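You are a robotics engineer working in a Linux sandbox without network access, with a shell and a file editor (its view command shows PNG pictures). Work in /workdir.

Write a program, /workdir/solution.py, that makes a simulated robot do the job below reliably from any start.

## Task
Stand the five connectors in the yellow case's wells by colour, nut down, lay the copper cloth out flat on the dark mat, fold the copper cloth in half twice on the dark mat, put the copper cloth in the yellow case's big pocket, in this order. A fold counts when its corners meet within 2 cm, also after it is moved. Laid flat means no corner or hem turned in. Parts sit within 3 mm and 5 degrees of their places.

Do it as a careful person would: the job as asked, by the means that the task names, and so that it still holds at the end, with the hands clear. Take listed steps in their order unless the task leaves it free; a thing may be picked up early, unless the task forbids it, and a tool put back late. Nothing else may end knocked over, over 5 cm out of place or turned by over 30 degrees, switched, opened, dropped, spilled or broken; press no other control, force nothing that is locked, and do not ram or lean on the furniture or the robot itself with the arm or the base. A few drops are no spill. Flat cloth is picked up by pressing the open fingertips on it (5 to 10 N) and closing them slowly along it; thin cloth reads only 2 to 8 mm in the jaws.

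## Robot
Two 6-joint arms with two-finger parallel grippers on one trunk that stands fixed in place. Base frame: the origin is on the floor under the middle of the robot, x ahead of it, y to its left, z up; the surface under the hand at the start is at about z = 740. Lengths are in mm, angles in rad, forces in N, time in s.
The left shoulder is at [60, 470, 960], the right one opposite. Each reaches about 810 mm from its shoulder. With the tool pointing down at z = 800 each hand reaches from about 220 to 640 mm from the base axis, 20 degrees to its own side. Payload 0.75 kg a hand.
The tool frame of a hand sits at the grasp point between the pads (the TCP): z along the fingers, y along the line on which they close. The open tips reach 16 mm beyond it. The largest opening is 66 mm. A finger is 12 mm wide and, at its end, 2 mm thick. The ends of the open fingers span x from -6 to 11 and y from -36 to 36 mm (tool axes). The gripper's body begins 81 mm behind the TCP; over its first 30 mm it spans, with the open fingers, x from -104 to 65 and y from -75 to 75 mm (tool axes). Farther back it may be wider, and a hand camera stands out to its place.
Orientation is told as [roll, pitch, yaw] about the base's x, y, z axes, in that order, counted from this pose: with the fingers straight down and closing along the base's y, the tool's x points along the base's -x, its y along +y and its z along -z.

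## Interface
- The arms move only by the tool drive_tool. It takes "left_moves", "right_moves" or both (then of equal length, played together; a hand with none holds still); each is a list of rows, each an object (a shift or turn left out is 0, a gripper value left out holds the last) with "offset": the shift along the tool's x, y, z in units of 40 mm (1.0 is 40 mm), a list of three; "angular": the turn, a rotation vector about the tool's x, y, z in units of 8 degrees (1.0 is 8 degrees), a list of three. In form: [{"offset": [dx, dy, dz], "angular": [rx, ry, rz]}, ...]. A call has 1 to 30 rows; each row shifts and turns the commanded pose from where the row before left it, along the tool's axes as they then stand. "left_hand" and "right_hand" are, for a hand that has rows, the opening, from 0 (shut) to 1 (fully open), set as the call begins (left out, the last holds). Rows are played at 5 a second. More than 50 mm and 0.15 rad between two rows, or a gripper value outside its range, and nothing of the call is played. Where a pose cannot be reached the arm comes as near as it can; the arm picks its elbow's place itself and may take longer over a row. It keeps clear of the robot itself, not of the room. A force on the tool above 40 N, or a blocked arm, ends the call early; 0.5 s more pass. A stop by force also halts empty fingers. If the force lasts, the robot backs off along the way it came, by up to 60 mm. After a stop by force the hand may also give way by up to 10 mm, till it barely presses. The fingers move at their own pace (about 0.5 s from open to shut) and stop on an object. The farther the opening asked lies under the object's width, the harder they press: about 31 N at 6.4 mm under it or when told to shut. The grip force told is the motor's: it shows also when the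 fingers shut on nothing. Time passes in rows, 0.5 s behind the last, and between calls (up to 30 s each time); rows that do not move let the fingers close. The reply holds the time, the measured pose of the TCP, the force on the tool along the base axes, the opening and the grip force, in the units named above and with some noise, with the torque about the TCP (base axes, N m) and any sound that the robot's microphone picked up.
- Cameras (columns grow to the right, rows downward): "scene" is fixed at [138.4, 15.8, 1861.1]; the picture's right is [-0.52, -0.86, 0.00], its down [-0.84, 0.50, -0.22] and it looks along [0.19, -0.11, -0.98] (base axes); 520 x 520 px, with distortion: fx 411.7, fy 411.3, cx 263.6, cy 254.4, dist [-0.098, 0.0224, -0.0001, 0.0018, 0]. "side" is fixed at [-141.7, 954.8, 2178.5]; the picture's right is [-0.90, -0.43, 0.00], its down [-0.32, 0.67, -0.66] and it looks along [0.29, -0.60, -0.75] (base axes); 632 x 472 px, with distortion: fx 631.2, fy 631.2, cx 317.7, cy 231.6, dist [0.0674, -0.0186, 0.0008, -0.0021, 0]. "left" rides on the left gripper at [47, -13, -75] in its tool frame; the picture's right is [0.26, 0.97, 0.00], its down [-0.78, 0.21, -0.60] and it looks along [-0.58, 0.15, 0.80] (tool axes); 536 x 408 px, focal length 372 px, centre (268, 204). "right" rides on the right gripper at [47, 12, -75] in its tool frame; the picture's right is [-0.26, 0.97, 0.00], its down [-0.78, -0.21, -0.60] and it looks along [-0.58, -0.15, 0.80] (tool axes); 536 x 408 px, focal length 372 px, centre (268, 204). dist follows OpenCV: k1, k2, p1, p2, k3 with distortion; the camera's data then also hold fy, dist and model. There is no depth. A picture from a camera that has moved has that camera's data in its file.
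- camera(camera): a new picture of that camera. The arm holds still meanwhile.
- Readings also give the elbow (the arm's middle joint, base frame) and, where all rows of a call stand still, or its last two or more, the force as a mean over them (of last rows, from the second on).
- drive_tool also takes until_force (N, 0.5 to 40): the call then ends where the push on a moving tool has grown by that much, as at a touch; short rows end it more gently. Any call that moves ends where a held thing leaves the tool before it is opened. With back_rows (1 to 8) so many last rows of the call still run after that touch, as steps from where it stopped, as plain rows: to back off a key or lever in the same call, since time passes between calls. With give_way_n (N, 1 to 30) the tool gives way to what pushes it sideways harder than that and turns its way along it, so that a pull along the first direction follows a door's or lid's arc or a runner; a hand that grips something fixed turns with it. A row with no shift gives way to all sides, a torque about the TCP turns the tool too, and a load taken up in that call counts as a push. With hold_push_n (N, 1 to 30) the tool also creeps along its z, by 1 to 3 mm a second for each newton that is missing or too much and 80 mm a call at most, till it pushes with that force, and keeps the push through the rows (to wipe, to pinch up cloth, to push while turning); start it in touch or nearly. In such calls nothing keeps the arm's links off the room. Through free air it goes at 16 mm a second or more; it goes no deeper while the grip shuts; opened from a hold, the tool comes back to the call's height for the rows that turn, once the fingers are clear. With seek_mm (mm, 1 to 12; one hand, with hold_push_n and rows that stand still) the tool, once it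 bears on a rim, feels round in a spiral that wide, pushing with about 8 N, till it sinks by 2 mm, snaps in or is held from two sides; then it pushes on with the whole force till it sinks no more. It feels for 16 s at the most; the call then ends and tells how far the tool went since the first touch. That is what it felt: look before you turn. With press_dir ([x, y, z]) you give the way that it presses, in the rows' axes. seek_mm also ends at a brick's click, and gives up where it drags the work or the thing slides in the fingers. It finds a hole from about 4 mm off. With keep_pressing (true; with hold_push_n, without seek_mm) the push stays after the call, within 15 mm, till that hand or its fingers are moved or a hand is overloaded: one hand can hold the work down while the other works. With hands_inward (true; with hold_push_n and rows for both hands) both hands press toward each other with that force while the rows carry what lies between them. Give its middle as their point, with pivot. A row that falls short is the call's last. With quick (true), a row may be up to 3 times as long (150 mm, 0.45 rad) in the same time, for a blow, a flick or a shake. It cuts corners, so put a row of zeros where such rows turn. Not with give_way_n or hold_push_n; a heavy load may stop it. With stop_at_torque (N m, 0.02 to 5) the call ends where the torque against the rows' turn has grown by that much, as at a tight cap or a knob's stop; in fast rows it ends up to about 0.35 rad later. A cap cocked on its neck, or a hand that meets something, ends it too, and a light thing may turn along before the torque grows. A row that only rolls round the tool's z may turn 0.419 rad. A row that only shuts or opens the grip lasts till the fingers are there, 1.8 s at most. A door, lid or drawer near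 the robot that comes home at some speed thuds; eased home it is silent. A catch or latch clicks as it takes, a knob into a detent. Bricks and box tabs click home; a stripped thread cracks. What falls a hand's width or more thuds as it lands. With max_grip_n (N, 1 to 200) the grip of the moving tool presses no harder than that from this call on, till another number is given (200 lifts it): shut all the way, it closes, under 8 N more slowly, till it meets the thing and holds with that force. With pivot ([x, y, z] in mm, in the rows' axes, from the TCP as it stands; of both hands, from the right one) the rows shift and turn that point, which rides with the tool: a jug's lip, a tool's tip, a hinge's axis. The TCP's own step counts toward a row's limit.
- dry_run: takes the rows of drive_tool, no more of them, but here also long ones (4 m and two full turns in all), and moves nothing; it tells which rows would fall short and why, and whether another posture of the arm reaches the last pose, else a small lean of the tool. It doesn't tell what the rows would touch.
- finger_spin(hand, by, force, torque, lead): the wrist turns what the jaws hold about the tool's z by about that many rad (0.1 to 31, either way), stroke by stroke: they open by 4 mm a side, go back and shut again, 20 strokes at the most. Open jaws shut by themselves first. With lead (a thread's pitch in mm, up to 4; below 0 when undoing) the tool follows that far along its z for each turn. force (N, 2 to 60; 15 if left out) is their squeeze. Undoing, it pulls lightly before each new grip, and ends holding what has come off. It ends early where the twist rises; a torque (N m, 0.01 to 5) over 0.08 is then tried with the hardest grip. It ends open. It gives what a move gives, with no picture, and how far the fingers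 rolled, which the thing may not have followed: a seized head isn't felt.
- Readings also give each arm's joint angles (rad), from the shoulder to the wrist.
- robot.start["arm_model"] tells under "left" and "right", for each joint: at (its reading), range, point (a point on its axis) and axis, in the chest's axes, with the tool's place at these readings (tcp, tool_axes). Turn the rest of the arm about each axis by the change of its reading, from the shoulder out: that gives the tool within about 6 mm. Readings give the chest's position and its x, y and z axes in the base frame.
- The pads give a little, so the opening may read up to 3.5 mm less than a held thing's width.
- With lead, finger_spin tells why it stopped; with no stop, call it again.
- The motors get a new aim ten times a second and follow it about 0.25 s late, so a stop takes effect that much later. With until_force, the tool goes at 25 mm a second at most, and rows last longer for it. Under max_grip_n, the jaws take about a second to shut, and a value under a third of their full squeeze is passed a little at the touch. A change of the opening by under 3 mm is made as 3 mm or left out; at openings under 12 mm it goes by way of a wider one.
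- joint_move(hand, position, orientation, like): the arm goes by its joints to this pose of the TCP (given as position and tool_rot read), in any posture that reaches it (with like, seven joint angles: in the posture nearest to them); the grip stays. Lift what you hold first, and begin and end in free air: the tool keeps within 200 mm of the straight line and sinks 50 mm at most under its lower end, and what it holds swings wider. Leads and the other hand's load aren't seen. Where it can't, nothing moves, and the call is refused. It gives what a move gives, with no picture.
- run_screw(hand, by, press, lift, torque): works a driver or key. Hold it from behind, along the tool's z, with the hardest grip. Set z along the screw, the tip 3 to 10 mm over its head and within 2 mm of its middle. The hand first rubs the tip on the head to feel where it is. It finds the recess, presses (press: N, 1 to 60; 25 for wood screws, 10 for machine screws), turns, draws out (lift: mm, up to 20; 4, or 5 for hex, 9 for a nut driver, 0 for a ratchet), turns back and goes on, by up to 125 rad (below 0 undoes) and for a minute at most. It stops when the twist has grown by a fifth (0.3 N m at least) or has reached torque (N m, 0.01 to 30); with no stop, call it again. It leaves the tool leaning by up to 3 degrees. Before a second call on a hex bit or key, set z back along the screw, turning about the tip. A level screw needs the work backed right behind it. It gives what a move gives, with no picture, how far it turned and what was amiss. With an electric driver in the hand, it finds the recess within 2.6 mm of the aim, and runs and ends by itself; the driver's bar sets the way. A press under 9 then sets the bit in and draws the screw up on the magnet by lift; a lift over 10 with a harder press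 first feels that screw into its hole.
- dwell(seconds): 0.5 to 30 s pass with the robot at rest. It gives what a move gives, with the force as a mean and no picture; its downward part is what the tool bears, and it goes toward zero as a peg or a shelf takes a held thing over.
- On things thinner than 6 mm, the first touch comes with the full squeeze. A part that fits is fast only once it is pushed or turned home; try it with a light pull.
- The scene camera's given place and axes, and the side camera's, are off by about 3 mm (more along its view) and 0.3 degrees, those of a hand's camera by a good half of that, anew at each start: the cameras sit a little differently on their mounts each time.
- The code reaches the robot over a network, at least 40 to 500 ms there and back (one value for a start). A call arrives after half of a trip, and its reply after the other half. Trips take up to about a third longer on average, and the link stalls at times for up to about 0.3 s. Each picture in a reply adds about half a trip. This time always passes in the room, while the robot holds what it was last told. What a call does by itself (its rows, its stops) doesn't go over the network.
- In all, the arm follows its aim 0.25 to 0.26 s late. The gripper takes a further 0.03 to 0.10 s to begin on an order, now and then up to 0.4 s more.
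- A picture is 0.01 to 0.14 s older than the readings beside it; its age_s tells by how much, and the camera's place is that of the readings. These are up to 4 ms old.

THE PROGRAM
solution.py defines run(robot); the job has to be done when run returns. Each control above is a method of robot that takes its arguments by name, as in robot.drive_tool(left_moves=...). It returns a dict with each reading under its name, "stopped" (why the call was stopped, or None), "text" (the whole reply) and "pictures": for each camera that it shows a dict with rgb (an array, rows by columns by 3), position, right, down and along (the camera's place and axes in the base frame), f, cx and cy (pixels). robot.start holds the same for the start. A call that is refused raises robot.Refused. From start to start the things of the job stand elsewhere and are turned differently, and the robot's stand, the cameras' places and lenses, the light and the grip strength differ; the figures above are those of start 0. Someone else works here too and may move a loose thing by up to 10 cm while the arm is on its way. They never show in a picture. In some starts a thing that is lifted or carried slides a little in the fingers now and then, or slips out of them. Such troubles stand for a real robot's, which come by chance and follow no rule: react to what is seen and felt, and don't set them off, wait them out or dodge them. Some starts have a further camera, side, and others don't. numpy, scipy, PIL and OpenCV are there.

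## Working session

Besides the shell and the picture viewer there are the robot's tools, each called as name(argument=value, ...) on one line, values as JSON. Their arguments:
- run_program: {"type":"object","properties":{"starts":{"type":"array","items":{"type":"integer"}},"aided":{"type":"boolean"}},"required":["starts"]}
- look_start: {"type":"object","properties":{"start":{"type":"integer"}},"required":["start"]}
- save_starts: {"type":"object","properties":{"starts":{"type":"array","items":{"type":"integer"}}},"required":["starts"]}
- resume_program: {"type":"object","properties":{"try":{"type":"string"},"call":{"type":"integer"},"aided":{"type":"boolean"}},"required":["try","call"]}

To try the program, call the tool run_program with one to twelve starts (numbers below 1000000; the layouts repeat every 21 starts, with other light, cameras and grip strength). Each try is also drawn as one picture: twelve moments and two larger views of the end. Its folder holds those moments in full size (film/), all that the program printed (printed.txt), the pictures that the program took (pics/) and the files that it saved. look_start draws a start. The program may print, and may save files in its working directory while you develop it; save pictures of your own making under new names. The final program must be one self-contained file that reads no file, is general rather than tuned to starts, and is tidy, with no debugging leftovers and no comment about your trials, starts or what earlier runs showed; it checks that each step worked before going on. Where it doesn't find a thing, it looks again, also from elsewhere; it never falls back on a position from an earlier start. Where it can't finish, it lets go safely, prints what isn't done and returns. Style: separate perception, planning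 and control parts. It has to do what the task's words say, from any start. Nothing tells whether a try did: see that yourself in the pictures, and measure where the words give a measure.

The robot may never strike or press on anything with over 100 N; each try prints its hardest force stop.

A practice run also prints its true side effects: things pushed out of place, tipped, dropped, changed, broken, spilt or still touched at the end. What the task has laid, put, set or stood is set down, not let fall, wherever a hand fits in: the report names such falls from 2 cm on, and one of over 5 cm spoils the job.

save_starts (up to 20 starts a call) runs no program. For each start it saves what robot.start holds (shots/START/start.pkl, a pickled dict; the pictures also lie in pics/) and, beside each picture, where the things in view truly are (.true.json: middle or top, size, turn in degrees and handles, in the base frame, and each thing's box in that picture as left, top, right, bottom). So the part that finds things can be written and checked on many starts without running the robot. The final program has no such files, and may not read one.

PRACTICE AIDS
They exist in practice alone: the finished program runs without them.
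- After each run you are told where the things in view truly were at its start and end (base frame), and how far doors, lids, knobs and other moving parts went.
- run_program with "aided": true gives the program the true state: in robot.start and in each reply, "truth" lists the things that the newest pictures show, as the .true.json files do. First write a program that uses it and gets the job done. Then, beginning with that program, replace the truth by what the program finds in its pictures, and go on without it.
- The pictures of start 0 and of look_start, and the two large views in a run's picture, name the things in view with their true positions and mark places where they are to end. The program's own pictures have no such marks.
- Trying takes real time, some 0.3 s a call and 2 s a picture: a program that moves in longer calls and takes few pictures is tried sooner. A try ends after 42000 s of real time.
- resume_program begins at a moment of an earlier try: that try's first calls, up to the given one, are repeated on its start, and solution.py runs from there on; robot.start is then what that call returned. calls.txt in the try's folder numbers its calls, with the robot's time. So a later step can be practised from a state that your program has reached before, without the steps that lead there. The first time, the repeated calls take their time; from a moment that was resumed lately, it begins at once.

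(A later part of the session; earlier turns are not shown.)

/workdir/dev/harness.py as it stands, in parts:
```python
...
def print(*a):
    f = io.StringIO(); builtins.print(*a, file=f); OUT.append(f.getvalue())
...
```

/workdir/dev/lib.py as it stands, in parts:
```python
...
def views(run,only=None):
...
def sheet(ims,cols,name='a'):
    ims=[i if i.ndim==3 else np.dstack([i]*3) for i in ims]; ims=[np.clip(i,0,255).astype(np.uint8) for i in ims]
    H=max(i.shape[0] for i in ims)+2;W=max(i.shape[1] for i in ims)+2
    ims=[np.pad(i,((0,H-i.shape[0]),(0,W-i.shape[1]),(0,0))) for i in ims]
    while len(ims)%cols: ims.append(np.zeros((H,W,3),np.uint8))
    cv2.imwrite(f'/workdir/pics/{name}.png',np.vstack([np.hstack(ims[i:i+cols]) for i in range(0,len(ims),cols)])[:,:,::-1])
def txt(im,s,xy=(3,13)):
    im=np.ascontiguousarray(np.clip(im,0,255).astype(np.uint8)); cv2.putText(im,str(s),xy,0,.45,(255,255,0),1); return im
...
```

```bash
cd /workdir; cat src/50_control.py src/60_survey.py src/70_seating.py
```

```text
# ======================================================================================
# Control: the robot's calls, in true poses
# ======================================================================================

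class Setback(Exception):
    """A step did not work out; the job looks again and decides how to go on."""


class Rig:
    """Moves the hands and takes pictures, with the arms' errors taken out."""

    MAX_ROWS = 30

    def __init__(self, robot):
        self.robot = robot
        self.readings = {key: value for key, value in robot.start.items() if key != "pictures"}
        chest = np.array(self.readings["chest position"])
        self.arms = {hand: Arm(self.readings["arm_model"][hand], chest) for hand in HANDS}
        self.aims = {hand: self.read_frame(hand) for hand in HANDS}
        self.tones = {}
        self.scene_twist = np.zeros(6)

    def call(self, control, **arguments):
        reply = getattr(self.robot, control)(**arguments)
        self.readings.update({key: value for key, value in reply.items() if key != "pictures"})
        return reply

    def joints(self, hand):
        return np.array(self.readings[hand + "_joint angles"])[Arm.JOINTS]

    def read_frame(self, hand):
        rotation = Rotation.from_euler("xyz", self.readings[hand + "_tool_rot"]).as_matrix()
        return frame(rotation @ FINGERS_DOWN, self.readings[hand + "_position"])

    def tool(self, hand):
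        return self.arms[hand].correction(self.joints(hand)) @ self.read_frame(hand)

    def pose(self, hand):
        tool = self.tool(hand)
        return pose_of(tool, self.arms[hand].bearing(tool[:3, 3]) - self.joints(hand)[5] * self.arms[hand].roll_sign)

    def lag(self, hand):
        """The twist from where the hand was told to be to where it is."""
        step = np.linalg.inv(self.aims[hand]) @ self.read_frame(hand)
        return np.r_[rotvec_of(step[:3, :3]), step[:3, 3]]

    def gap(self, hand):
        return self.readings[hand + "_finger_gap"]

    def force(self, hand):
        return np.array(self.readings[hand + "_wrist_force"])

    def look(self, camera):
        view = View(self.call("camera", camera=camera)["pictures"][camera], self.tones.get(camera))
        if camera in HANDS:
            view.joints, view.tool, view.gap = self.joints(camera), self.tool(camera), self.gap(camera)
            view.frame = self.arms[camera].true_camera(view.joints, view.read_frame)
        else:
            view.frame = view.read_frame @ twist(self.scene_twist)
        return view

    def rows(self, hand, poses, start, longest=1.0):
        """Rows that lead from the read frame start through the true poses."""
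        arm, q, rows = self.arms[hand], self.joints(hand), []
        for p in poses:
            solved = arm.joints_for(p, 0.0)
            if solved is None: print("unreachable row", hand, p)
            q = q if solved is None else solved
            goal = np.linalg.inv(arm.correction(q)) @ frame_of(p)
            step = np.linalg.inv(start) @ goal
            shift, rotvec = step[:3, 3], rotvec_of(step[:3, :3])
            shift = shift * min(1.0, longest * 49 / max(norm(shift), 1e-9))
            rotvec = rotvec * min(1.0, longest * 0.148 / max(norm(rotvec), 1e-9))
            rows.append(np.r_[rotvec, shift])
            start = start @ twist(rows[-1])
        return rows

    @staticmethod
    def moves(rows):
        return {hand + "_moves": [{"offset": (s[3:] / 40).tolist(), "angular": (s[:3] / (8 * DEG)).tolist()}
                                  for s in steps] for hand, steps in rows.items()}

    def passable(self, hand, poses):
        """Whether the arm gets through these poses without meeting the robot or its limits."""
        if any(self.arms[hand].joints_for(p) is None for p in poses):
            return False
        path = [self.pose(hand), *poses]
        poses = [a + (b - a) * k / 3 for a, b in zip(path, path[1:]) for k in (1, 2, 3)]
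        reply = self.robot.dry_run(**self.moves({hand: self.rows(hand, poses, self.aims[hand], np.inf)}))
        print("DRY", {k: v for k, v in reply.items() if k != "pictures"})
        return "short" not in reply["text"]

    def drive(self, rows, gaps=None, **options):
        """Plays rows (hand: list of twists in the tool's axes). Gives why it stopped, or None."""
        count = len(next(iter(rows.values())))
        for first in range(0, count, self.MAX_ROWS):
            part = {hand: steps[first:first + self.MAX_ROWS] for hand, steps in rows.items()}
            arguments = self.moves(part)
            if first == 0:
                arguments.update({hand + "_hand": float(gap / FULL_GAP) for hand, gap in (gaps or {}).items()})
            reply = self.call("drive_tool", **arguments, **options)
            stopped = reply["stopped"] or ("out of reach" if "out of reach" in reply["text"] else None)
            for hand, steps in part.items():
                for step in steps:
                    self.aims[hand] = self.aims[hand] @ twist(step)
                if stopped or "hold_push_n" in options or norm(self.lag(hand)[3:]) > 25:
                    self.aims[hand] = self.read_frame(hand)
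            if stopped:
                return stopped
        return None

    def glide(self, paths, pace=35.0, gaps=None, rest=0, heed=0.2, **options):
        """Leads the hands through their poses (hand: list of poses), pace mm a row.

        heed: the share of the joints' present lag that the way makes up for.
        """
        paths = {hand: [self.pose(hand), *path] for hand, path in paths.items()}
        legs = {hand: list(zip(path, path[1:])) for hand, path in paths.items()}
        poses = {hand: [] for hand in paths}
        for leg in zip(*legs.values()):
            count = max(max(norm(b[:3] - a[:3]) / pace, norm(b[3:] - a[3:]) / min(0.125, pace / 150))
                        for a, b in leg)
            count = max(1, int(np.ceil(count - 0.2)))
            for hand, (a, b) in zip(paths, leg):
                poses[hand] += [a + (b - a) * (k + 1) / count for k in range(count)]
        for hand in paths:
            self.aims[hand] = self.aims[hand] @ twist(heed * self.lag(hand))
        rows = {hand: self.rows(hand, poses[hand], self.aims[hand]) + [np.zeros(6)] * rest
                for hand in paths}
        return self.drive(rows, gaps, **options)

    def descend(self, goals, heights, **options):
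        """Comes down on the goals (hand: pose) by way of these heights above them.

        The joints keep turning one way, so their lag is steady and each step can make up for it.
        """
        for height in heights:
            stopped = self.glide({hand: [raised(goal, height)] for hand, goal in goals.items()},
                                 pace=5, heed=0.75, **options)
            if stopped:
                raise Setback("the way down is blocked")

    def still(self, hands, count, gaps=None, **options):
        return self.drive({hand: [np.zeros(6)] * count for hand in hands}, gaps, **options)


# ======================================================================================
# The job
# ======================================================================================

PARK = {"left": pose((170, 690), 1020, 0.6), "right": pose((170, -690), 1020, -0.6)}

# Places from which the hands look at the landmarks: offset, height, yaw, lean (degrees).
SURVEY_VIEWS = {
    "right": [("case", (-170, 0), 1030, 0, (0, 0)), ("case", (-120, 0), 880, 0, (0, 0)),
              ("case", (-100, 60), 900, -55, (0, 0)), ("case", (-60, -20), 960, 10, (-22, 0)),
              ("case", (-110, -70), 900, 65, (0, 0)), ("mat", (-130, -200), 1000, 45, (0, 0)),
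              ("mat", (-110, -60), 900, 130, (10, 15)), ("mat", (-60, -70), 940, 55, (12, 16)),
              ("mat", (60, -120), 890, -40, (20, 15))],
    "left": [("mat", (-160, 140), 1030, -40, (0, 0)), ("mat", (-100, 200), 900, 0, (0, 0)),
             ("mat", (60, 170), 870, 5, (22, -12)), ("mat", (-60, 50), 950, -80, (10, -20)),
             ("mat", (-120, -30), 890, -90, (12, -30)), ("mat", (-110, 130), 890, -140, (0, 0)),
             ("mat", (-130, 150), 880, 100, (0, 0))],
}


class Job:
    def __init__(self, robot):
        self.rig = Rig(robot)
        self.mat = self.case = None

    def park(self, *hands):
        rig = self.rig
        paths = {}
        for hand in hands:
            now = rig.pose(hand)
            paths[hand] = [raised(now, max(0, 930 - now[2])), PARK[hand]]
        rig.glide(paths, pace=45)

    def find_landmarks(self):
        """Finds the mat and the case again, with the hands out of the scene camera's way."""
        self.park(*HANDS)
        scene = self.rig.look("scene")
        mat, case = find_mat(scene), find_case(scene)
        if mat is not None and norm(mat[:2] - self.mat[:2]) > 4:
            self.mat = mat
        if case is not None:
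            self.case = case
        return scene

    def survey(self):
        """Finds the mat and the case, and measures each arm's errors against them."""
        rig = self.rig
        self.park(*HANDS)
        scene = rig.look("scene")
        self.mat = find_mat(scene)
        rig.tones["scene"] = scene.tone_on(self.mat)
        scene.set_tone(rig.tones["scene"])
        self.case = find_case(scene)
        survey = Survey(rig.arms, self.mat, self.case)
        survey.add("scene", scene, 0.9 * DEG)
        for hand in HANDS:
            for count, (landmark, offset, z, yaw, lean) in enumerate(SURVEY_VIEWS[hand]):
                goal = pose(getattr(survey, landmark)[:2] + offset, z, yaw * DEG, np.array(lean) * DEG)
                if rig.arms[hand].joints_for(goal) is None:
                    print("unreachable", hand, count)
                    continue
                rig.glide({hand: [goal]}, pace=45, rest=1)
                view = rig.look(hand)
                tone = None if hand in rig.tones else view.tone_on(survey.mat)
                if tone:
                    rig.tones[hand] = tone
                    view.set_tone(tone)
                if survey.add(hand, view, (9 if count == 0 else 2.7) * DEG):
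                    survey.solve()
            self.park(hand)
        self.mat, self.case, rig.scene_twist = survey.mat, survey.case, survey.scene_twist


class Seating:
    """Stands the connectors in their wells with the right hand."""

    HAND = "right"
    CLEAR_Z = 842.0
    # Places to look from: offset in the case's frame, yaw (degrees).
    LOOKOUTS = [((-215, 50), 0), ((-200, -130), 0), ((-110, -190), -20), ((-170, -30), -60),
                ((-170, -30), 60), ((-230, 110), 50), ((-210, -220), -40), ((-20, -170), 20),
                ((-90, 20), 0), ((-150, 170), 20)]

    def __init__(self, job):
        self.job, self.rig, self.arm = job, job.rig, job.rig.arms[self.HAND]
        self.standing = {}
        self.seated = set()

    def well(self, connector):
        return placed(self.job.case, WELLS[connector.name])

    def posts(self, but):
        """What stands in the fingers' way, as rows of [x, y, top, radius]."""
        wall = placed(self.job.case, CASE_OUTLINE.points[CASE_OUTLINE.rim])
        posts = [[*point, 0.0] for point in wall]
        for name, other in CONNECTORS.items():
            if other is not but and name in self.seated:
                posts.append([*self.well(other), WELL_FLOOR_Z + other.length, other.radius])
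            elif other is not but and name in self.standing:
                posts.append([*self.standing[name][0], TABLE_Z + other.length, other.radius])
        return np.array(posts)

    def go_over(self, goal, **options):
        """Goes to a pose above everything on the table, rising first."""
        now = self.rig.pose(self.HAND)
        if self.rig.glide({self.HAND: [raised(now, max(0, min(goal[2], 900) - now[2])), goal]}, rest=1, **options):
            raise Setback("the hand was stopped on its way")

    def seat_seen(self, view, connector):
        """Whether the picture shows the connector standing on the floor of its well."""
        aim = frame(np.eye(3), at_height(self.well(connector), WELL_FLOOR_Z))
        where, share = connector.fit(view, aim, connector.SEATED, (6, 4, 3))
        print("   seat", connector.name, where[:3, 3] - aim[:3, 3], where[:2, 2] / DEG, share, connector.filled(view, where))
        return share > 0.5 and norm(where[:3, 3] - aim[:3, 3]) < 6 and connector.filled(view, where) > 0.8

    def look_round(self):
        """Looks from one place after another till all loose connectors are found."""
        self.standing = {}
        for offset, yaw in self.LOOKOUTS:
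            goal = self.arm.reaching(placed(self.job.case, offset), 980, yaw * DEG)
            if goal is None:
                continue
            self.go_over(goal, pace=45, gaps={self.HAND: FULL_GAP})
            view = self.rig.look(self.HAND)
            for name in set(CONNECTORS) - self.seated:
                found = CONNECTORS[name].find_standing(view, self.job.case)
                if found and found[1] > self.standing.get(name, (None, 0))[1]:
                    self.standing[name] = found
            if len(self.standing) + len(self.seated) == len(CONNECTORS):
                break
        print("standing", self.standing)

    def spot(self, connector):
        """Looks again at a standing connector and gives its place."""
        found = connector.find_standing(self.rig.look(self.HAND), self.job.case)
        if not found:
            raise Setback(f"the {connector.name} connector is not where it was")
        self.standing[connector.name] = found
        return found[0]

    def pick_up(self, connector):
        """Grips the standing connector. Gives its frame in the tool's."""
        rig, hand, gap = self.rig, self.HAND, 2 * connector.radius + 18
        xy, z = self.standing[connector.name][0], TABLE_Z + connector.grip_height
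        for _ in range(4):
            grip = roomy_pose(self.arm, xy, z, gap, self.posts(connector), self.arm.bearing(xy))
            if grip is None:
                raise Setback(f"the {connector.name} connector is out of reach")
            self.go_over(raised(grip, self.CLEAR_Z + TIP + 10 - z), pace=40, gaps={hand: FULL_GAP})
            xy = self.spot(connector)
            if norm(xy - grip[:2]) < 6:
                break
        over_top = connector.length + TIP + 12 - connector.grip_height
        grip[:2] = xy
        rig.glide({hand: [raised(grip, over_top + 10)]}, pace=12, gaps={hand: gap}, heed=0.5)
        rig.descend({hand: grip}, [over_top])
        xy = self.spot(connector)
        if norm(xy - grip[:2]) > 6:
            raise Setback(f"the {connector.name} connector has been moved")
        grip[:2] = xy
        rig.descend({hand: grip}, np.linspace(over_top, 0, 5)[1:])
        print("  grip", connector.name, "yaw %.0f room %.0f" % (grip[3] / DEG, finger_room(grip, gap, self.posts(connector))), (rig.pose(hand) - grip)[:3])
        rig.still([hand], 4, gaps={hand: 0})
        tool = rig.tool(hand)
        held = frame(np.linalg.inv(tool[:3, :3]) @ turn(grip[3] * UP), moved(np.linalg.inv(tool), at_height(xy, TABLE_Z)))
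        held[1, 3] = 0
        del self.standing[connector.name]
        return self.held_frame(connector, rig.look(hand), held)

    def held_frame(self, connector, view, expected):
        """Where the connector now sits in the tool's frame."""
        if self.rig.gap(self.HAND) < connector.radius:
            raise Setback(f"the {connector.name} connector is not in the fingers")
        where, share = connector.fit(view, view.tool @ expected, connector.HELD, (25, 12, 6, 3))
        held = np.linalg.inv(view.tool) @ where
        print("   held", held[:3, 3], held[:2, 2] / DEG, "was", expected[:3, 3], "share %.2f" % share, "gap", self.rig.gap(self.HAND))
        return held if share > 0.35 else expected

    def over_well(self, connector, held, yaw):
        """The hand's pose that has the nut upright at the mouth of the well."""
        mouth = frame(turn(yaw * UP), at_height(self.well(connector), RING_Z))
        return pose_of(mouth @ np.linalg.inv(held), yaw)

    def depth(self, held):
        return RING_Z - (self.rig.tool(self.HAND) @ held)[2, 3]

    def aim_at_well(self, connector, held):
        """Looks at the well and the connector. Gives its frame in the tool's, or None if the case is gone."""
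        view = self.rig.look(self.HAND)
        held = self.held_frame(connector, view, held)
        case = case_near(view, self.job.case)
        if case is None:
            return None
        print("   case", placed(case, WELLS[connector.name]) - self.well(connector), (case[2] - self.job.case[2]) / DEG)
        self.job.case = case
        return held

    def put_in(self, connector, held):
        """Carries the connector to its well and lowers it to the floor."""
        rig, hand, gap = self.rig, self.HAND, 2 * connector.radius + 12
        for attempt in range(6):
            z = WELL_FLOOR_Z + connector.grip_height
            room = roomy_pose(self.arm, self.well(connector), z, gap, self.posts(connector), rig.pose(hand)[3])
            if room is None:
                raise Setback("the wells are out of reach")
            self.go_over(raised(self.over_well(connector, held, room[3]), self.CLEAR_Z - RING_Z), pace=25)
            for heights in ([], [34, 26, 19], [13, 8, 3]):
                rig.descend({hand: self.over_well(connector, held, room[3])}, heights)
                seen = self.aim_at_well(connector, held)
                if seen is None:
                    break
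                held = seen
            if seen is None:
                self.go_over(raised(rig.pose(hand), 60))
                self.job.find_landmarks()
                continue
            mouth = self.over_well(connector, held, room[3])
            print("  mouth", (rig.pose(hand) - mouth)[:3], (rig.pose(hand) - mouth)[3:] / DEG)
            rig.descend({hand: mouth}, [-3])
            print("  in", (rig.pose(hand) - mouth)[:3], rig.force(hand))
            if self.press_home(held):
                rig.still([hand], 3, gaps={hand: gap})
                return
        raise Setback(f"the {connector.name} connector does not go into its well")

    def press_home(self, held):
        """Pushes down lightly till the nut sinks no more. Gives whether it is on the well's floor."""
        depth, stalls = self.depth(held), 0
        for _ in range(8):
            self.rig.still([self.HAND], 5, hold_push_n=5)
            before, depth = depth, self.depth(held)
            print("   push depth %.1f" % depth, self.rig.force(self.HAND))
            stalls = stalls + 1 if depth - before < 1 else 0
            if stalls >= (1 if depth > 19 else 2):
                break
        return depth > 17

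    def seat(self, connector):
        self.put_in(connector, self.pick_up(connector))
        now = self.rig.pose(self.HAND)
        self.rig.glide({self.HAND: [raised(now, 25), raised(now, self.CLEAR_Z + TIP + 10 - now[2])]}, pace=12, rest=1)
        if self.seat_seen(self.rig.look(self.HAND), connector):
            self.seated.add(connector.name)
        else:
            raise Setback(f"the {connector.name} connector does not stand in its well")

    def run(self):
        """Gives the names of the connectors that could not be seated."""
        self.look_round()
        for _ in range(12):
            waiting = [c for name, c in CONNECTORS.items() if name in self.standing]
            if not waiting:
                break
            try:
                self.seat(waiting[0])
            except Setback as setback:
                print("SETBACK", setback)
                self.look_round()
        return sorted(set(CONNECTORS) - self.seated)
```

```bash
cd /workdir/dev; cat harness.py build.py lib.py; echo ------; cat t11.py; echo ------; cat t12.py; echo -----; cat e7.py; ls ../runs
```

```text
# ---- development harness
import pickle, base64, zlib, traceback
np.set_printoptions(suppress=True, precision=2, linewidth=200)
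import builtins, io
OUT = []
def print(*a):
    f = io.StringIO(); builtins.print(*a, file=f); OUT.append(f.getvalue())
VIEWS = []; NCALL = [0]; CHECK = {}
_call, _look = Rig.call, Rig.look
def call(self, control, **a):
    r = _call(self, control, **a); NCALL[0] += 1
    if r.get("stopped"): print("  [%d] stopped:" % NCALL[0], r["stopped"])
    odd = [l for l in r.get("text", "").split("\n") if l != "taken" and not any(l.startswith(k) for k in ("clock", "left_", "right_", "chest", "left joints allow", "right joints allow"))]
    if odd: print("  [%d] text:" % NCALL[0], odd)
    snapshot(); return r
def look(self, camera):
    v = _look(self, camera)
    VIEWS.append(dict(call=NCALL[0], camera=camera, frame=v.frame, tool=v.tool, joints=v.joints, tone=v.tone, gap=getattr(v, 'gap', None), truth=self.readings.get("truth"),
                      poses={h: self.pose(h) for h in HANDS}, gaps={h: self.gap(h) for h in HANDS}))
    return v
Rig.call, Rig.look = call, look
JOB = [None]
def snapshot():
    j = JOB[0]
    if j is None: return
    r = j.rig
    CHECK[NCALL[0]] = pickle.dumps(dict(job={k: v for k, v in j.__dict__.items() if isinstance(v, (np.ndarray, int, float, str, bool, tuple, type(None)))},
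        rig={k: v for k, v in r.__dict__.items() if k not in ("robot", "arms", "aims")}, errors={h: r.arms[h].errors for h in HANDS}))
def cloth_truth(j):
    for t in j.rig.readings.get("truth") or []:
        if t["name"] == "copper cloth": return t
def tell(j, tag=""):
    t = cloth_truth(j)
    print("[%d] %s" % (NCALL[0], tag), "t=%.0f" % j.rig.readings["clock"], "gaps", j.rig.gap("left"), j.rig.gap("right"),
          t and (np.array(t["own_corners"]).astype(int).tolist(), t["lies_open"], t["top_z"]))
class _Start:
    def __init__(s, r): s.start = r
def run(robot):
    if STATE:
        st = pickle.loads(zlib.decompress(base64.b64decode(STATE)))
        job = Job(_Start(st["rig"]["readings"])); job.rig.robot = robot
        job.__dict__.update(st["job"]); job.rig.__dict__.update(st["rig"]); NCALL[0] = STATE_CALL
        for h in HANDS: job.rig.arms[h].errors = st["errors"][h]
    else:
        job = Job(robot)
    JOB[0] = job
    try:
        experiment(job)
    except Exception:
        builtins.print('EXCEPTION')
        print("".join(l for l in traceback.format_exc().splitlines(True) if "^^" not in l and "~~" not in l)[-600:])
    finally:
        pickle.dump(dict(views=VIEWS, check=CHECK), open("log.pkl", "wb"))
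        open("log.txt", "w").write("".join(OUT))
import sys,glob,pickle,base64,zlib
# build.py exp.py [run call]
src=''.join(open(f).read() for f in sorted(glob.glob('/workdir/src/*.py')))
if len(sys.argv)>1:
    st='None';c=0
    if len(sys.argv)>2:
        c=int(sys.argv[3]); run=sys.argv[2]
        st=repr(base64.b64encode(zlib.compress(pickle.load(open(f'/workdir/runs/{run}/log.pkl','rb'))['check'][c])).decode())
    src+=open('/workdir/dev/harness.py').read()+f'\nSTATE={st}\nSTATE_CALL={c}\n'+open(sys.argv[1]).read()
compile(src,'solution.py','exec')
open('/workdir/solution.py','w').write(src)
import glob,json,pickle,time,sys,os
exec(''.join(open(f).read() for f in sorted(glob.glob('/workdir/src/*.py'))))
from u import truth
np.set_printoptions(suppress=True,precision=2,linewidth=200)
def views(run,only=None):
    run='/workdir/runs/'+run; V=pickle.load(open(run+'/log.pkl','rb'))['views']
    fs=[f for f in sorted(glob.glob(run+'/pics/*.png'),key=lambda f:int(os.path.basename(f).split('_')[0])) if not os.path.basename(f).startswith('000')][-len(V):]
    out=[]
    for f,d in zip(fs,V):
        assert d['camera'] in f,(f,d['camera'])
        if only and not only(d): continue
        p=json.load(open(f[:-4]+'.json')); p['rgb']=cv2.imread(f)[:,:,::-1]; v=View(p,d['tone']); v.frame=d['frame']; v.tool=d['tool']; v.joints=d['joints']; v.gap=d['gap']; v.info=d; v.file=f; v.call=d['call']; v.camera=d['camera']; out.append(v)
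    return out
def state(run,call):
    return pickle.loads(pickle.load(open('/workdir/runs/'+run+'/log.pkl','rb'))['check'][call])
def sheet(ims,cols,name='a'):
    ims=[i if i.ndim==3 else np.dstack([i]*3) for i in ims]; ims=[np.clip(i,0,255).astype(np.uint8) for i in ims]
    H=max(i.shape[0] for i in ims)+2;W=max(i.shape[1] for i in ims)+2
    ims=[np.pad(i,((0,H-i.shape[0]),(0,W-i.shape[1]),(0,0))) for i in ims]
    while len(ims)%cols: ims.append(np.zeros((H,W,3),np.uint8))
    cv2.imwrite(f'/workdir/pics/{name}.png',np.vstack([np.hstack(ims[i:i+cols]) for i in range(0,len(ims),cols)])[:,:,::-1])
def txt(im,s,xy=(3,13)):
    im=np.ascontiguousarray(np.clip(im,0,255).astype(np.uint8)); cv2.putText(im,str(s),xy,0,.45,(255,255,0),1); return im
def ortho(v,plan,z=742):
    return v.sample(v.rgb,v.project(at_height(plan.xy,z)))
def up(im): return np.ascontiguousarray(np.swapaxes(im,0,1)[::-1,::-1])
PAL=np.array([(70,80,100),(150,110,60),(230,200,0),(255,0,0),(255,130,0),(0,60,255),(0,200,0),(255,160,170),(255,255,255),(0,0,0),(90,0,90)],np.uint8)
def crop(im,px,r,s=1):
    o=cv2.getRectSubPix(np.clip(im,0,255).astype(np.uint8),(2*r,2*r),tuple(float(a) for a in px)); return cv2.resize(o,None,fx=s,fy=s,interpolation=cv2.INTER_NEAREST)
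def overlay(v,o,r=75,s=3,centre=None):
    px=v.project(o.points); c=np.rint(px.mean(0) if centre is None else centre); im=crop(v.rgb*1.4,c-.5,r,s); ok=o.agreeing(v)
    for p,k in zip(px,ok): cv2.circle(im,tuple(np.rint((p-c+r+.5)*s-.5).astype(int)),1,(0,255,255) if k else (255,0,255),-1)
    return im
------
from lib import *
FULL={'white':'white finned load','blue':'blue attenuator','orange':'orange attenuator','red':'red attenuator','green':'green stub aerial'}
t0=time.time();n=0
for run,lo,hi in eval(sys.argv[1]):
    st=state(run,38); t=truth(int(run.split('start')[1])%21); case=st['job']['case']; mat=st['job']['mat']; off=case[:2]-t['yellow case']['centre'][:2]
    for v in views(run,lambda d:(d['camera']=='right' and lo<=d['call']<=hi and d['gap']>25)):
        o=[]; T={x['name']:x for x in v.info['truth']}
        for k,c in CONNECTORS.items():
            th=T.get(FULL[k]); r=c.find(v,mat,case); n+=1
            if th: p=np.r_[th['centre'][:2]+off,th['centre'][2]]
            if r: o.append('%s%s %s %.2f'%(k,'' if c.upright(r[0]) else '(L%d)'%(heading(r[0][:,2])/DEG),np.round(moved(r[0],c.length/2*UP)-p,0).astype(int) if th else 'GHOST',r[1]))
            elif th and not v.shows(v.project(p)[None],any_of(DARK,UNSEEN))[0] and abs(th['foot_top_z'][0]-750)>1: o.append('%s MISS'%k)
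        if o: print(run[4:],v.call,' | '.join(o))
print((time.time()-t0)/n)
------
from lib import *
import re
for run in sys.argv[1:]:
    V=views(run,lambda d:d['camera']=='right' and d['call']>39); held=None; out=[]
    for v in V:
        if v.gap>32 or v.gap<5: 
            if out: print(run[4:],k,' '.join(out)); out=[]
            held=None; prev=v; continue
        if held is None:
            st=state(run,v.call); k='white' if v.gap>25 else None
            px=v.project(moved(v.tool,np.array([[9,0,z] for z in (8,10,12,14.)]))); k=k or {RED:'red',ORANGE:'orange',BLUE:'blue',GREEN:'green'}.get(int(np.median(v.pick(v.labels,px,0))))
            if not k: continue
            C=CONNECTORS[k]; r=C.find(prev,st['job']['mat'],st['job']['case'])
            if not r: continue
            held=np.linalg.inv(v.tool)@frame(turn(v.info['poses']['right'][3]*UP),r[0][:3,3]); held[1,3]=0; out.append('%s>'%np.round(held[:3,3],1))
        held,s=C.held(v,held); out.append('(%.1f %.1f %.1f|%.0f %.0f|%.2f)'%(*held[:3,3],*held[:2,2]/DEG,s)); out=out[:6]
-----
def experiment(job):
    job.survey()
    left=Seating(job).run(); builtins.print('left',left,'setbacks',sum('SETBACK' in l for l in OUT))
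    job.park('right')
003_start0
004_start0
004_start3
005_start0
005_start3
006_start0
007_start1
007_start2
007_start4
007_start5
007_start6
007_start7
008_start1
008_start2
008_start4
008_start5
008_start6
008_start7
009_start0
009_start1
009_start2
009_start3
009_start4
009_start5
010_start3
010_start4
011_start0
011_start1
011_start10
011_start2
011_start3
011_start5
```

```bash
cd /workdir/dev; cat common.py; echo ------; cat e4.py; echo -----; cat t8.py
```

```text
TABLE=Plan((150,-450),(760,600),1.5)
def mask_of(v):
    f=v.chroma[...,0]-.45*v.chroma[...,1]
    m=(v.sample(f,v.project(at_height(TABLE.xy,743)))>.16).astype(np.uint8)
    m=cv2.morphologyEx(m,cv2.MORPH_OPEN,np.ones((3,3)))
    n,lab,st,_=cv2.connectedComponentsWithStats(m); return lab==1+st[1:,4].argmax()
def bis(m,c):
    p=TABLE.xy[m]; p=p[norm(p-c)<35]; return unit(p.mean(0)-c)
def surface(job,xy): return MAT_Z if (np.abs(unplaced(job.mat,xy))<MAT_HALF).all() else TABLE_Z
def pinch(job,hand,xy,yaw=None,gap=28,push=7,pic=True,b=None):
    rig=job.rig; A=rig.arms[hand]
    if yaw is None: yaw=A.bearing(xy)
    g=A.reaching(xy,surface(job,xy)+TIP,yaw,line=yaw); g[2]-=TIP; g=by_tips(g)
    now=rig.pose(hand)
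    rig.glide({hand:[(now+raised(g,300))/2,raised(g,70),raised(g,14)]},gaps={hand:gap},pace=45)
    rig.settle({hand:raised(g,10)},2,2)
    for k in range(2):
        rig.still([hand],6,hold_push_n=push)
        if pic: rig.look(hand)
        rig.still([hand],8,gaps={hand:0},hold_push_n=push,max_grip_n=25)
        print('pinch',hand,'rel %.0f'%(wrap(yaw-heading(b),np.pi)/DEG if b is not None else 0),'lean %.0f'%(norm(g[4:])/DEG),(rig.pose(hand)-g)[:3],'gap',rig.gap(hand),rig.readings[hand+'_grip_force'])
        if rig.gap(hand)>1: break
        rig.glide({hand:[raised(g,12)]}); rig.still([hand],2,gaps={hand:gap+12})
    if pic: rig.look(hand)
    return g
def corners(job): return np.array(cloth_truth(job)['own_corners'])[:,:2]
def letgo(job,hands):
    rig=job.rig; rig.still(hands,2,gaps={h:24 for h in hands})
    rig.glide({h:[raised(rig.pose(h),60)] for h in hands},pace=20); rig.still(hands,1,gaps={h:66 for h in hands})
def survey_cloth(job,tag):
    rig=job.rig; m=job.mat[:2]
    rig.glide({'left':[raised(rig.pose('left'),80),rig.arms['left'].reaching(m+(-130,190),1060,-40*DEG)],'right':[raised(rig.pose('right'),80),rig.arms['right'].reaching(m+(-130,-190),1060,40*DEG)]},pace=45,rest=1)
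    rig.look('left'); rig.look('right'); job.park(*HANDS); v=rig.look('scene'); tell(job,tag); return mask_of(v)
def lay2(job,gL,gR,width,hang,near,yc):
    rig=job.rig; g={'left':gL,'right':gR}; rot=wrap(np.pi/2-heading(gL[:2]-gR[:2]))
    far=near+hang+40
    def st(x,z,w=width): return {h:rig.arms[h].reaching((x,yc+s*w/2),z,np.clip(g[h][3]+rot,rig.arms[h].bearing((x,yc))-1.6,rig.arms[h].bearing((x,yc))+1.6)) for h,s in(('left',1),('right',-1))}
    S=[{h:raised(g[h],60) for h in HANDS},st(near+hang*.6,742+hang*.7),st(far,742+hang+55)]
    rig.glide({h:[s[h] for s in S] for h in HANDS},pace=22,rest=4); rig.look('scene'); tell(job,'hung')
    S=[st(far-60,742+hang-25),st(near+40,742+60),st(near,742+TIP+6)]
    rig.glide({h:[s[h] for s in S] for h in HANDS},pace=20,rest=1)
    letgo(job,HANDS)
------
TABLE=Plan((150,-450),(760,600),1.5)
def mask_of(v):
    f=v.chroma[...,0]-.45*v.chroma[...,1]
    m=(v.sample(f,v.project(at_height(TABLE.xy,743)))>.16).astype(np.uint8)
    m=cv2.morphologyEx(m,cv2.MORPH_OPEN,np.ones((3,3)))
    n,lab,st,_=cv2.connectedComponentsWithStats(m); return lab==1+st[1:,4].argmax()
def bis(m,c):
    p=TABLE.xy[m]; p=p[norm(p-c)<35]; return unit(p.mean(0)-c)
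def surface(job,xy): return MAT_Z if (np.abs(unplaced(job.mat,xy))<MAT_HALF).all() else TABLE_Z
def pinch(job,hand,xy,yaw=None,gap=28,push=7,pic=True,b=None):
    rig=job.rig; A=rig.arms[hand]
    if yaw is None: yaw=A.bearing(xy)
    g=A.reaching(xy,surface(job,xy)+TIP,yaw,line=yaw); g[2]-=TIP; g=by_tips(g)
    now=rig.pose(hand)
    rig.glide({hand:[(now+raised(g,300))/2,raised(g,70),raised(g,14)]},gaps={hand:gap},pace=45)
    rig.settle({hand:raised(g,10)},2,2)
    for k in range(2):
        rig.still([hand],6,hold_push_n=push)
        if pic: rig.look(hand)
        rig.still([hand],8,gaps={hand:0},hold_push_n=push,max_grip_n=25)
        print('pinch',hand,'rel %.0f'%(wrap(yaw-heading(b),np.pi)/DEG if b is not None else 0),'lean %.0f'%(norm(g[4:])/DEG),(rig.pose(hand)-g)[:3],'gap',rig.gap(hand),rig.readings[hand+'_grip_force'])
        if rig.gap(hand)>1: break
        rig.glide({hand:[raised(g,12)]}); rig.still([hand],2,gaps={hand:gap+12})
    if pic: rig.look(hand)
    return g
def corners(job): return np.array(cloth_truth(job)['own_corners'])[:,:2]
def letgo(job,hands):
    rig=job.rig; rig.still(hands,2,gaps={h:24 for h in hands})
    rig.glide({h:[raised(rig.pose(h),60)] for h in hands},pace=20); rig.still(hands,1,gaps={h:66 for h in hands})
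def survey_cloth(job,tag):
    rig=job.rig; m=job.mat[:2]
    rig.glide({'left':[raised(rig.pose('left'),80),rig.arms['left'].reaching(m+(-130,190),1060,-40*DEG)],'right':[raised(rig.pose('right'),80),rig.arms['right'].reaching(m+(-130,-190),1060,40*DEG)]},pace=45,rest=1)
    rig.look('left'); rig.look('right'); job.park(*HANDS); v=rig.look('scene'); tell(job,tag); return mask_of(v)
def lay2(job,gL,gR,width,hang,near,yc):
    rig=job.rig; g={'left':gL,'right':gR}; rot=wrap(np.pi/2-heading(gL[:2]-gR[:2]))
    far=near+hang+40
    def st(x,z,w=width): return {h:rig.arms[h].reaching((x,yc+s*w/2),z,np.clip(g[h][3]+rot,rig.arms[h].bearing((x,yc))-1.6,rig.arms[h].bearing((x,yc))+1.6)) for h,s in(('left',1),('right',-1))}
    S=[{h:raised(g[h],60) for h in HANDS},st(near+hang*.6,742+hang*.7),st(far,742+hang+55)]
    rig.glide({h:[s[h] for s in S] for h in HANDS},pace=22,rest=4); rig.look('scene'); tell(job,'hung')
    S=[st(far-60,742+hang-25),st(near+40,742+60),st(near,742+TIP+6)]
    rig.glide({h:[s[h] for s in S] for h in HANDS},pace=20,rest=1)
    letgo(job,HANDS)
def experiment(job):
    rig=job.rig; L=rig.arms['left']; R=rig.arms['right']
    job.survey(); m=job.mat[:2]
    M=mask_of(rig.look('scene')); c=corners(job)[2]; d=bis(M,c)
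    rig.glide({'left':[pose(c-d*20,900,heading(d))]}); rig.look('left')
    g=pinch(job,'left',c+20*d,heading(d),b=d); y=-60*DEG; x=m[0]-50
    rig.glide({'left':[raised(g,80),L.reaching((x,m[1]+280),1000,y,.3),L.reaching((x,m[1]+330),1200,y,.7)]},pace=30,rest=3)
    rig.glide({'left':[L.reaching((x,m[1]+250),1100,y,.6),L.reaching((x,m[1]-20),820,y,.4),L.reaching((x,m[1]-90),766,y,.4)]},pace=25,rest=1)
    letgo(job,['left']); M=survey_cloth(job,'S1'); C=corners(job)
    a,c=C[2],C[0]; da,dc=bis(M,a),bis(M,c)
    gR=pinch(job,'right',a+20*da,b=da); gL=pinch(job,'left',c+20*dc,b=dc)
    lay2(job,gL,gR,385,225,m[0]-130,m[1]+30); M=survey_cloth(job,'S2'); C=corners(job)
    k=1 if C[1][0]>C[3][0] else 3; b=C[k]; db=bis(M,b)
    if norm(b-R.shoulder[:2])<norm(b-L.shoulder[:2]): l,r=C[0],b
    else: l,r=b,C[2]
    dl,dr=bis(M,l),bis(M,r)
    gR=pinch(job,'right',r+20*dr,b=dr); gL=pinch(job,'left',l+20*dl,b=dl)
    lay2(job,gL,gR,272,300,m[0]-165,m[1]); M=survey_cloth(job,'S3')
-----
from lib import *
ims=[]; pl=Plan((200,-330),(700,400),2.4)
for r in sorted(glob.glob('/workdir/runs/'+sys.argv[1]+'*')):
    r=os.path.basename(r); V=views(r,lambda d:d['camera']=='scene' and d['poses']['left'][1]>600 and d['poses']['right'][1]<-600)[1:]
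    row=[]
    for v in V[:int(sys.argv[2])]:
        im=np.clip(ortho(v,pl)*1.5,0,255).astype(np.uint8)
        t=[t for t in v.info['truth'] or [] if 'cloth' in t['name']]
        for c in (t[0]['own_corners'] if t else []): cv2.circle(im,tuple(np.rint(pl.to_cells(c)).astype(int)),3,(0,255,0),1)
        row.append(txt(up(im),r[4:]+' '+str(v.call)))
    ims+=row+[np.zeros((5,5,3))]*(int(sys.argv[2])-len(row))
sheet(ims,int(sys.argv[2]))
```

View /workdir/start0/pics/000_scene.png

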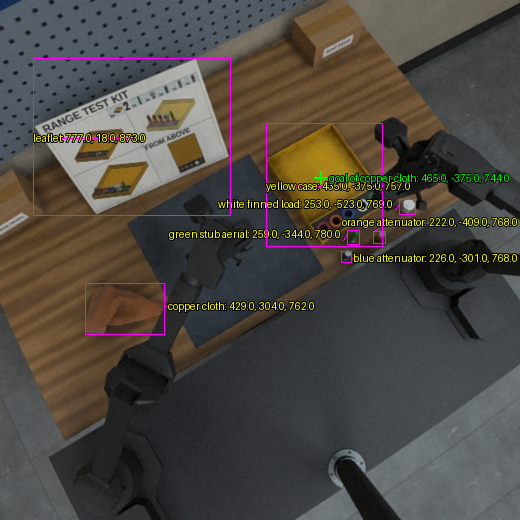

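```bash
cd /workdir/dev; python3 t8.py 008 4; cat ../runs/008_start1/log.txt 2>/dev/null | head -40; ls ../runs/008_start1; cat ../runs/008_start1/printed.txt | head -40; cat u.py; python3 -c "
import json
for t in json.load(open('/workdir/shots/0/pics/000_scene.true.json')): print(t)
" 2>&1 | head -30; ls ../shots/0 ../shots/0/pics
```

```text
left 0 127 [0.16 0.09]
left 1 47 [0.16 0.11 0.1 ]
left 2 34 [0.16 0.1  0.11 0.07]
left 3 172 [0.15 0.12 0.15 0.15 0.2 ]
left 4 191 [0.16 0.13 0.19 0.19 0.18 0.16]
left 5 43 [0.16 0.15 0.22 0.19 0.19 0.17 0.06]
left 6 28 [0.16 0.13 0.28 0.25 0.19 0.18 0.06 0.11]
right 0 280 [0.15 0.13 0.29 0.26 0.18 0.17 0.05 0.11 0.14]
right 1 210 [0.15 0.14 0.28 0.25 0.19 0.18 0.05 0.11 0.16 0.13]
right 2 162 [0.15 0.14 0.28 0.25 0.19 0.18 0.05 0.11 0.15 0.13 0.12]
right 3 250 [0.15 0.14 0.27 0.25 0.18 0.18 0.05 0.11 0.15 0.13 0.12 0.13]
right 4 217 [0.15 0.14 0.28 0.25 0.19 0.18 0.05 0.11 0.18 0.13 0.12 0.13 0.12]
right 5 123 [0.15 0.14 0.28 0.25 0.2  0.2  0.04 0.11 0.17 0.13 0.12 0.16 0.13 0.25]
right 6 47 [0.15 0.15 0.28 0.24 0.19 0.19 0.05 0.12 0.17 0.14 0.15 0.21 0.24 0.28 0.41]
right 7 50 [0.15 0.15 0.28 0.24 0.19 0.19 0.06 0.12 0.16 0.14 0.15 0.22 0.26 0.23 0.4  0.18]
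right 8 55 [0.15 0.14 0.27 0.25 0.19 0.2  0.07 0.12 0.17 0.15 0.16 0.22 0.26 0.22 0.4  0.22 0.1 ]
pinch left rel 0 lean 0 [0.26 0.6  2.74] gap 2.2 33.1
[56] S1 t=113 gaps 66.0 66.0 ([[401, 274, 749], [375, 100, 777], [367, -133, 769], [378, 141, 743]], 0.33, 779.0)
pinch right rel 22 lean 0 [ 4.29 -2.81 -0.95] gap 9.4 21.6
pinch left rel 42 lean 0 [ 2.73 -5.2   3.51] gap 1.6 32.7
[70] hung t=140 gaps 1.6 9.0 ([[545, 208, 996], [544, -20, 777], [542, -201, 1013], [566, 19, 790]], 0.21, 1013.0)
[79] S2 t=155 gaps 66.0 65.6 ([[293, 197, 755], [510, -16, 751], [284, -203, 743], [512, 17, 749]], 0.43, 776.0)
pinch right rel 13 lean 0 [-0.91  2.83  0.87] gap 2.8 23.9
pinch left rel -60 lean 16 [ 3.41 -8.6   6.61] gap 1.6 32.8
[94] hung t=185 gaps 1.6 2.4 ([[606, 132, 777], [650, -172, 790], [611, -189, 1078], [614, 104, 1085]], 0.21, 1085.0)
[103] S3 t=207 gaps 66.0 66.0 ([[538, 150, 743], [549, -171, 749], [278, -192, 744], [281, 118, 755]], 0.85, 766.0)
calls.txt
film
film.png
log.pkl
log.txt
pics
printed.txt
solution.py
import numpy as np,cv2,pickle,json,glob
from scipy.spatial.transform import Rotation as Rot
from scipy.optimize import least_squares
np.set_printoptions(suppress=True,precision=2,linewidth=200)
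R0=np.diag([-1.,1,-1])
def Rof(rpy): return Rot.from_euler('xyz',rpy).as_matrix()@R0
def shots(run):
    L=pickle.load(open(run+'/log.pkl','rb')); st={}; out=[]
    for n,c,o in L:
        st={**st,**{k:v for k,v in o.items() if k!='pictures'}}
        for cam,p in o.get('pictures',{}).items(): out.append((cam,p,st))
    return out
def truth(i):
    th={}
    for f in glob.glob(f'/workdir/shots/{i}/pics/*.true.json'):
        for t in json.load(open(f))['things']: th[t['name']]=t
    return th
time_s
things
../shots/0:
pics
start.pkl

../shots/0/pics:
000_left.json
000_left.png
000_left.true.json
000_right.json
000_right.png
000_right.true.json
000_scene.json
000_scene.png
000_scene.true.json
000_side.json
000_side.png
000_side.true.json
```

View /workdir/pics/a.png

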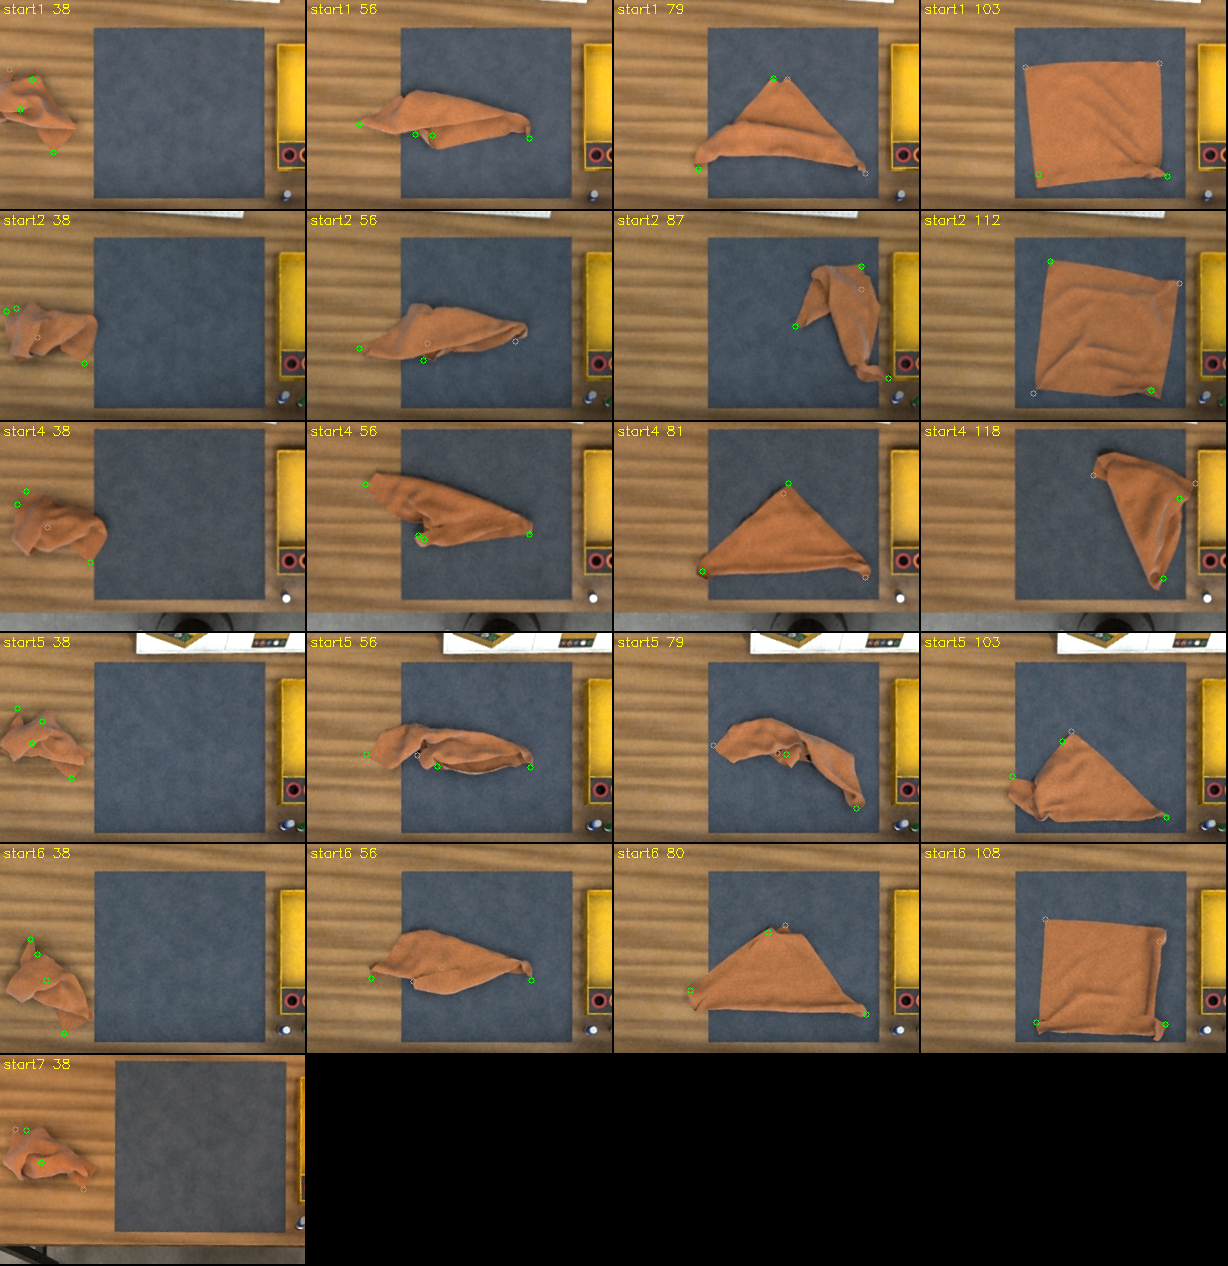

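```bash
cd /workdir/dev; cat > t13.py <<'E'
from lib import *
V=views('008_start1',lambda d:d['call']>38)
print([ (v.call,v.camera) for v in V])
print([t for t in V[-1].info['truth'] if 'cloth' in t['name']])
sel=[v for v in V if v.camera!='scene' and v.call>79]
sheet([txt(v.rgb*1.3,'%s %d'%(v.camera,v.call)) for v in sel],3)
E
python3 t13.py; python3 -c "
import json
for t in json.load(open('/workdir/shots/0/pics/000_scene.true.json'))['things']:
    if 'cloth' in t['name'] or 'case' in t['name']: print(t)
"
```

```text
[(40, 'left'), (44, 'left'), (46, 'left'), (53, 'left'), (54, 'right'), (56, 'scene'), (60, 'right'), (62, 'right'), (66, 'left'), (68, 'left'), (70, 'scene'), (76, 'left'), (77, 'right'), (79, 'scene'), (83, 'right'), (85, 'right'), (90, 'left'), (92, 'left'), (94, 'scene'), (100, 'left'), (101, 'right'), (103, 'scene')]
[{'name': 'copper cloth', 'centre': [394.0, -23.0, 745.0], 'corners': [[278.0, -192.0, 744.0], [549.0, -171.0, 749.0], [538.0, 150.0, 743.0], [250.0, 120.0, 749.0]], 'top_z': 766.0, 'own_corners': [[538.0, 150.0, 743.0], [549.0, -171.0, 749.0], [278.0, -192.0, 744.0], [281.0, 118.0, 755.0]], 'lies_open': 0.85}]
{'name': 'copper cloth', 'centre': [429.0, 304.0, 762.0], 'corners': [[362.0, 188.0, 741.0], [524.0, 330.0, 741.0], [414.0, 406.0, 748.0], [327.0, 242.0, 741.0]], 'top_z': 797.0, 'own_corners': [[524.0, 330.0, 741.0], [429.0, 302.0, 741.0], [327.0, 242.0, 741.0], [506.0, 333.0, 760.0]], 'lies_open': 0.19, 'box': [85, 283, 164, 334]}
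{'name': "yellow case's big pocket", 'top': [465.0, -375.0, 744.0], 'size': [220.0, 223.0], 'yaw': -90.0}
{'name': 'yellow case', 'centre': [435.0, -375.0, 757.0], 'size': [226.0, 290.0, 34.0], 'yaw': -90.0, 'tilt': 0, 'foot_top_z': [740.0, 774.0], 'box': [266, 123, 382, 246]}
```

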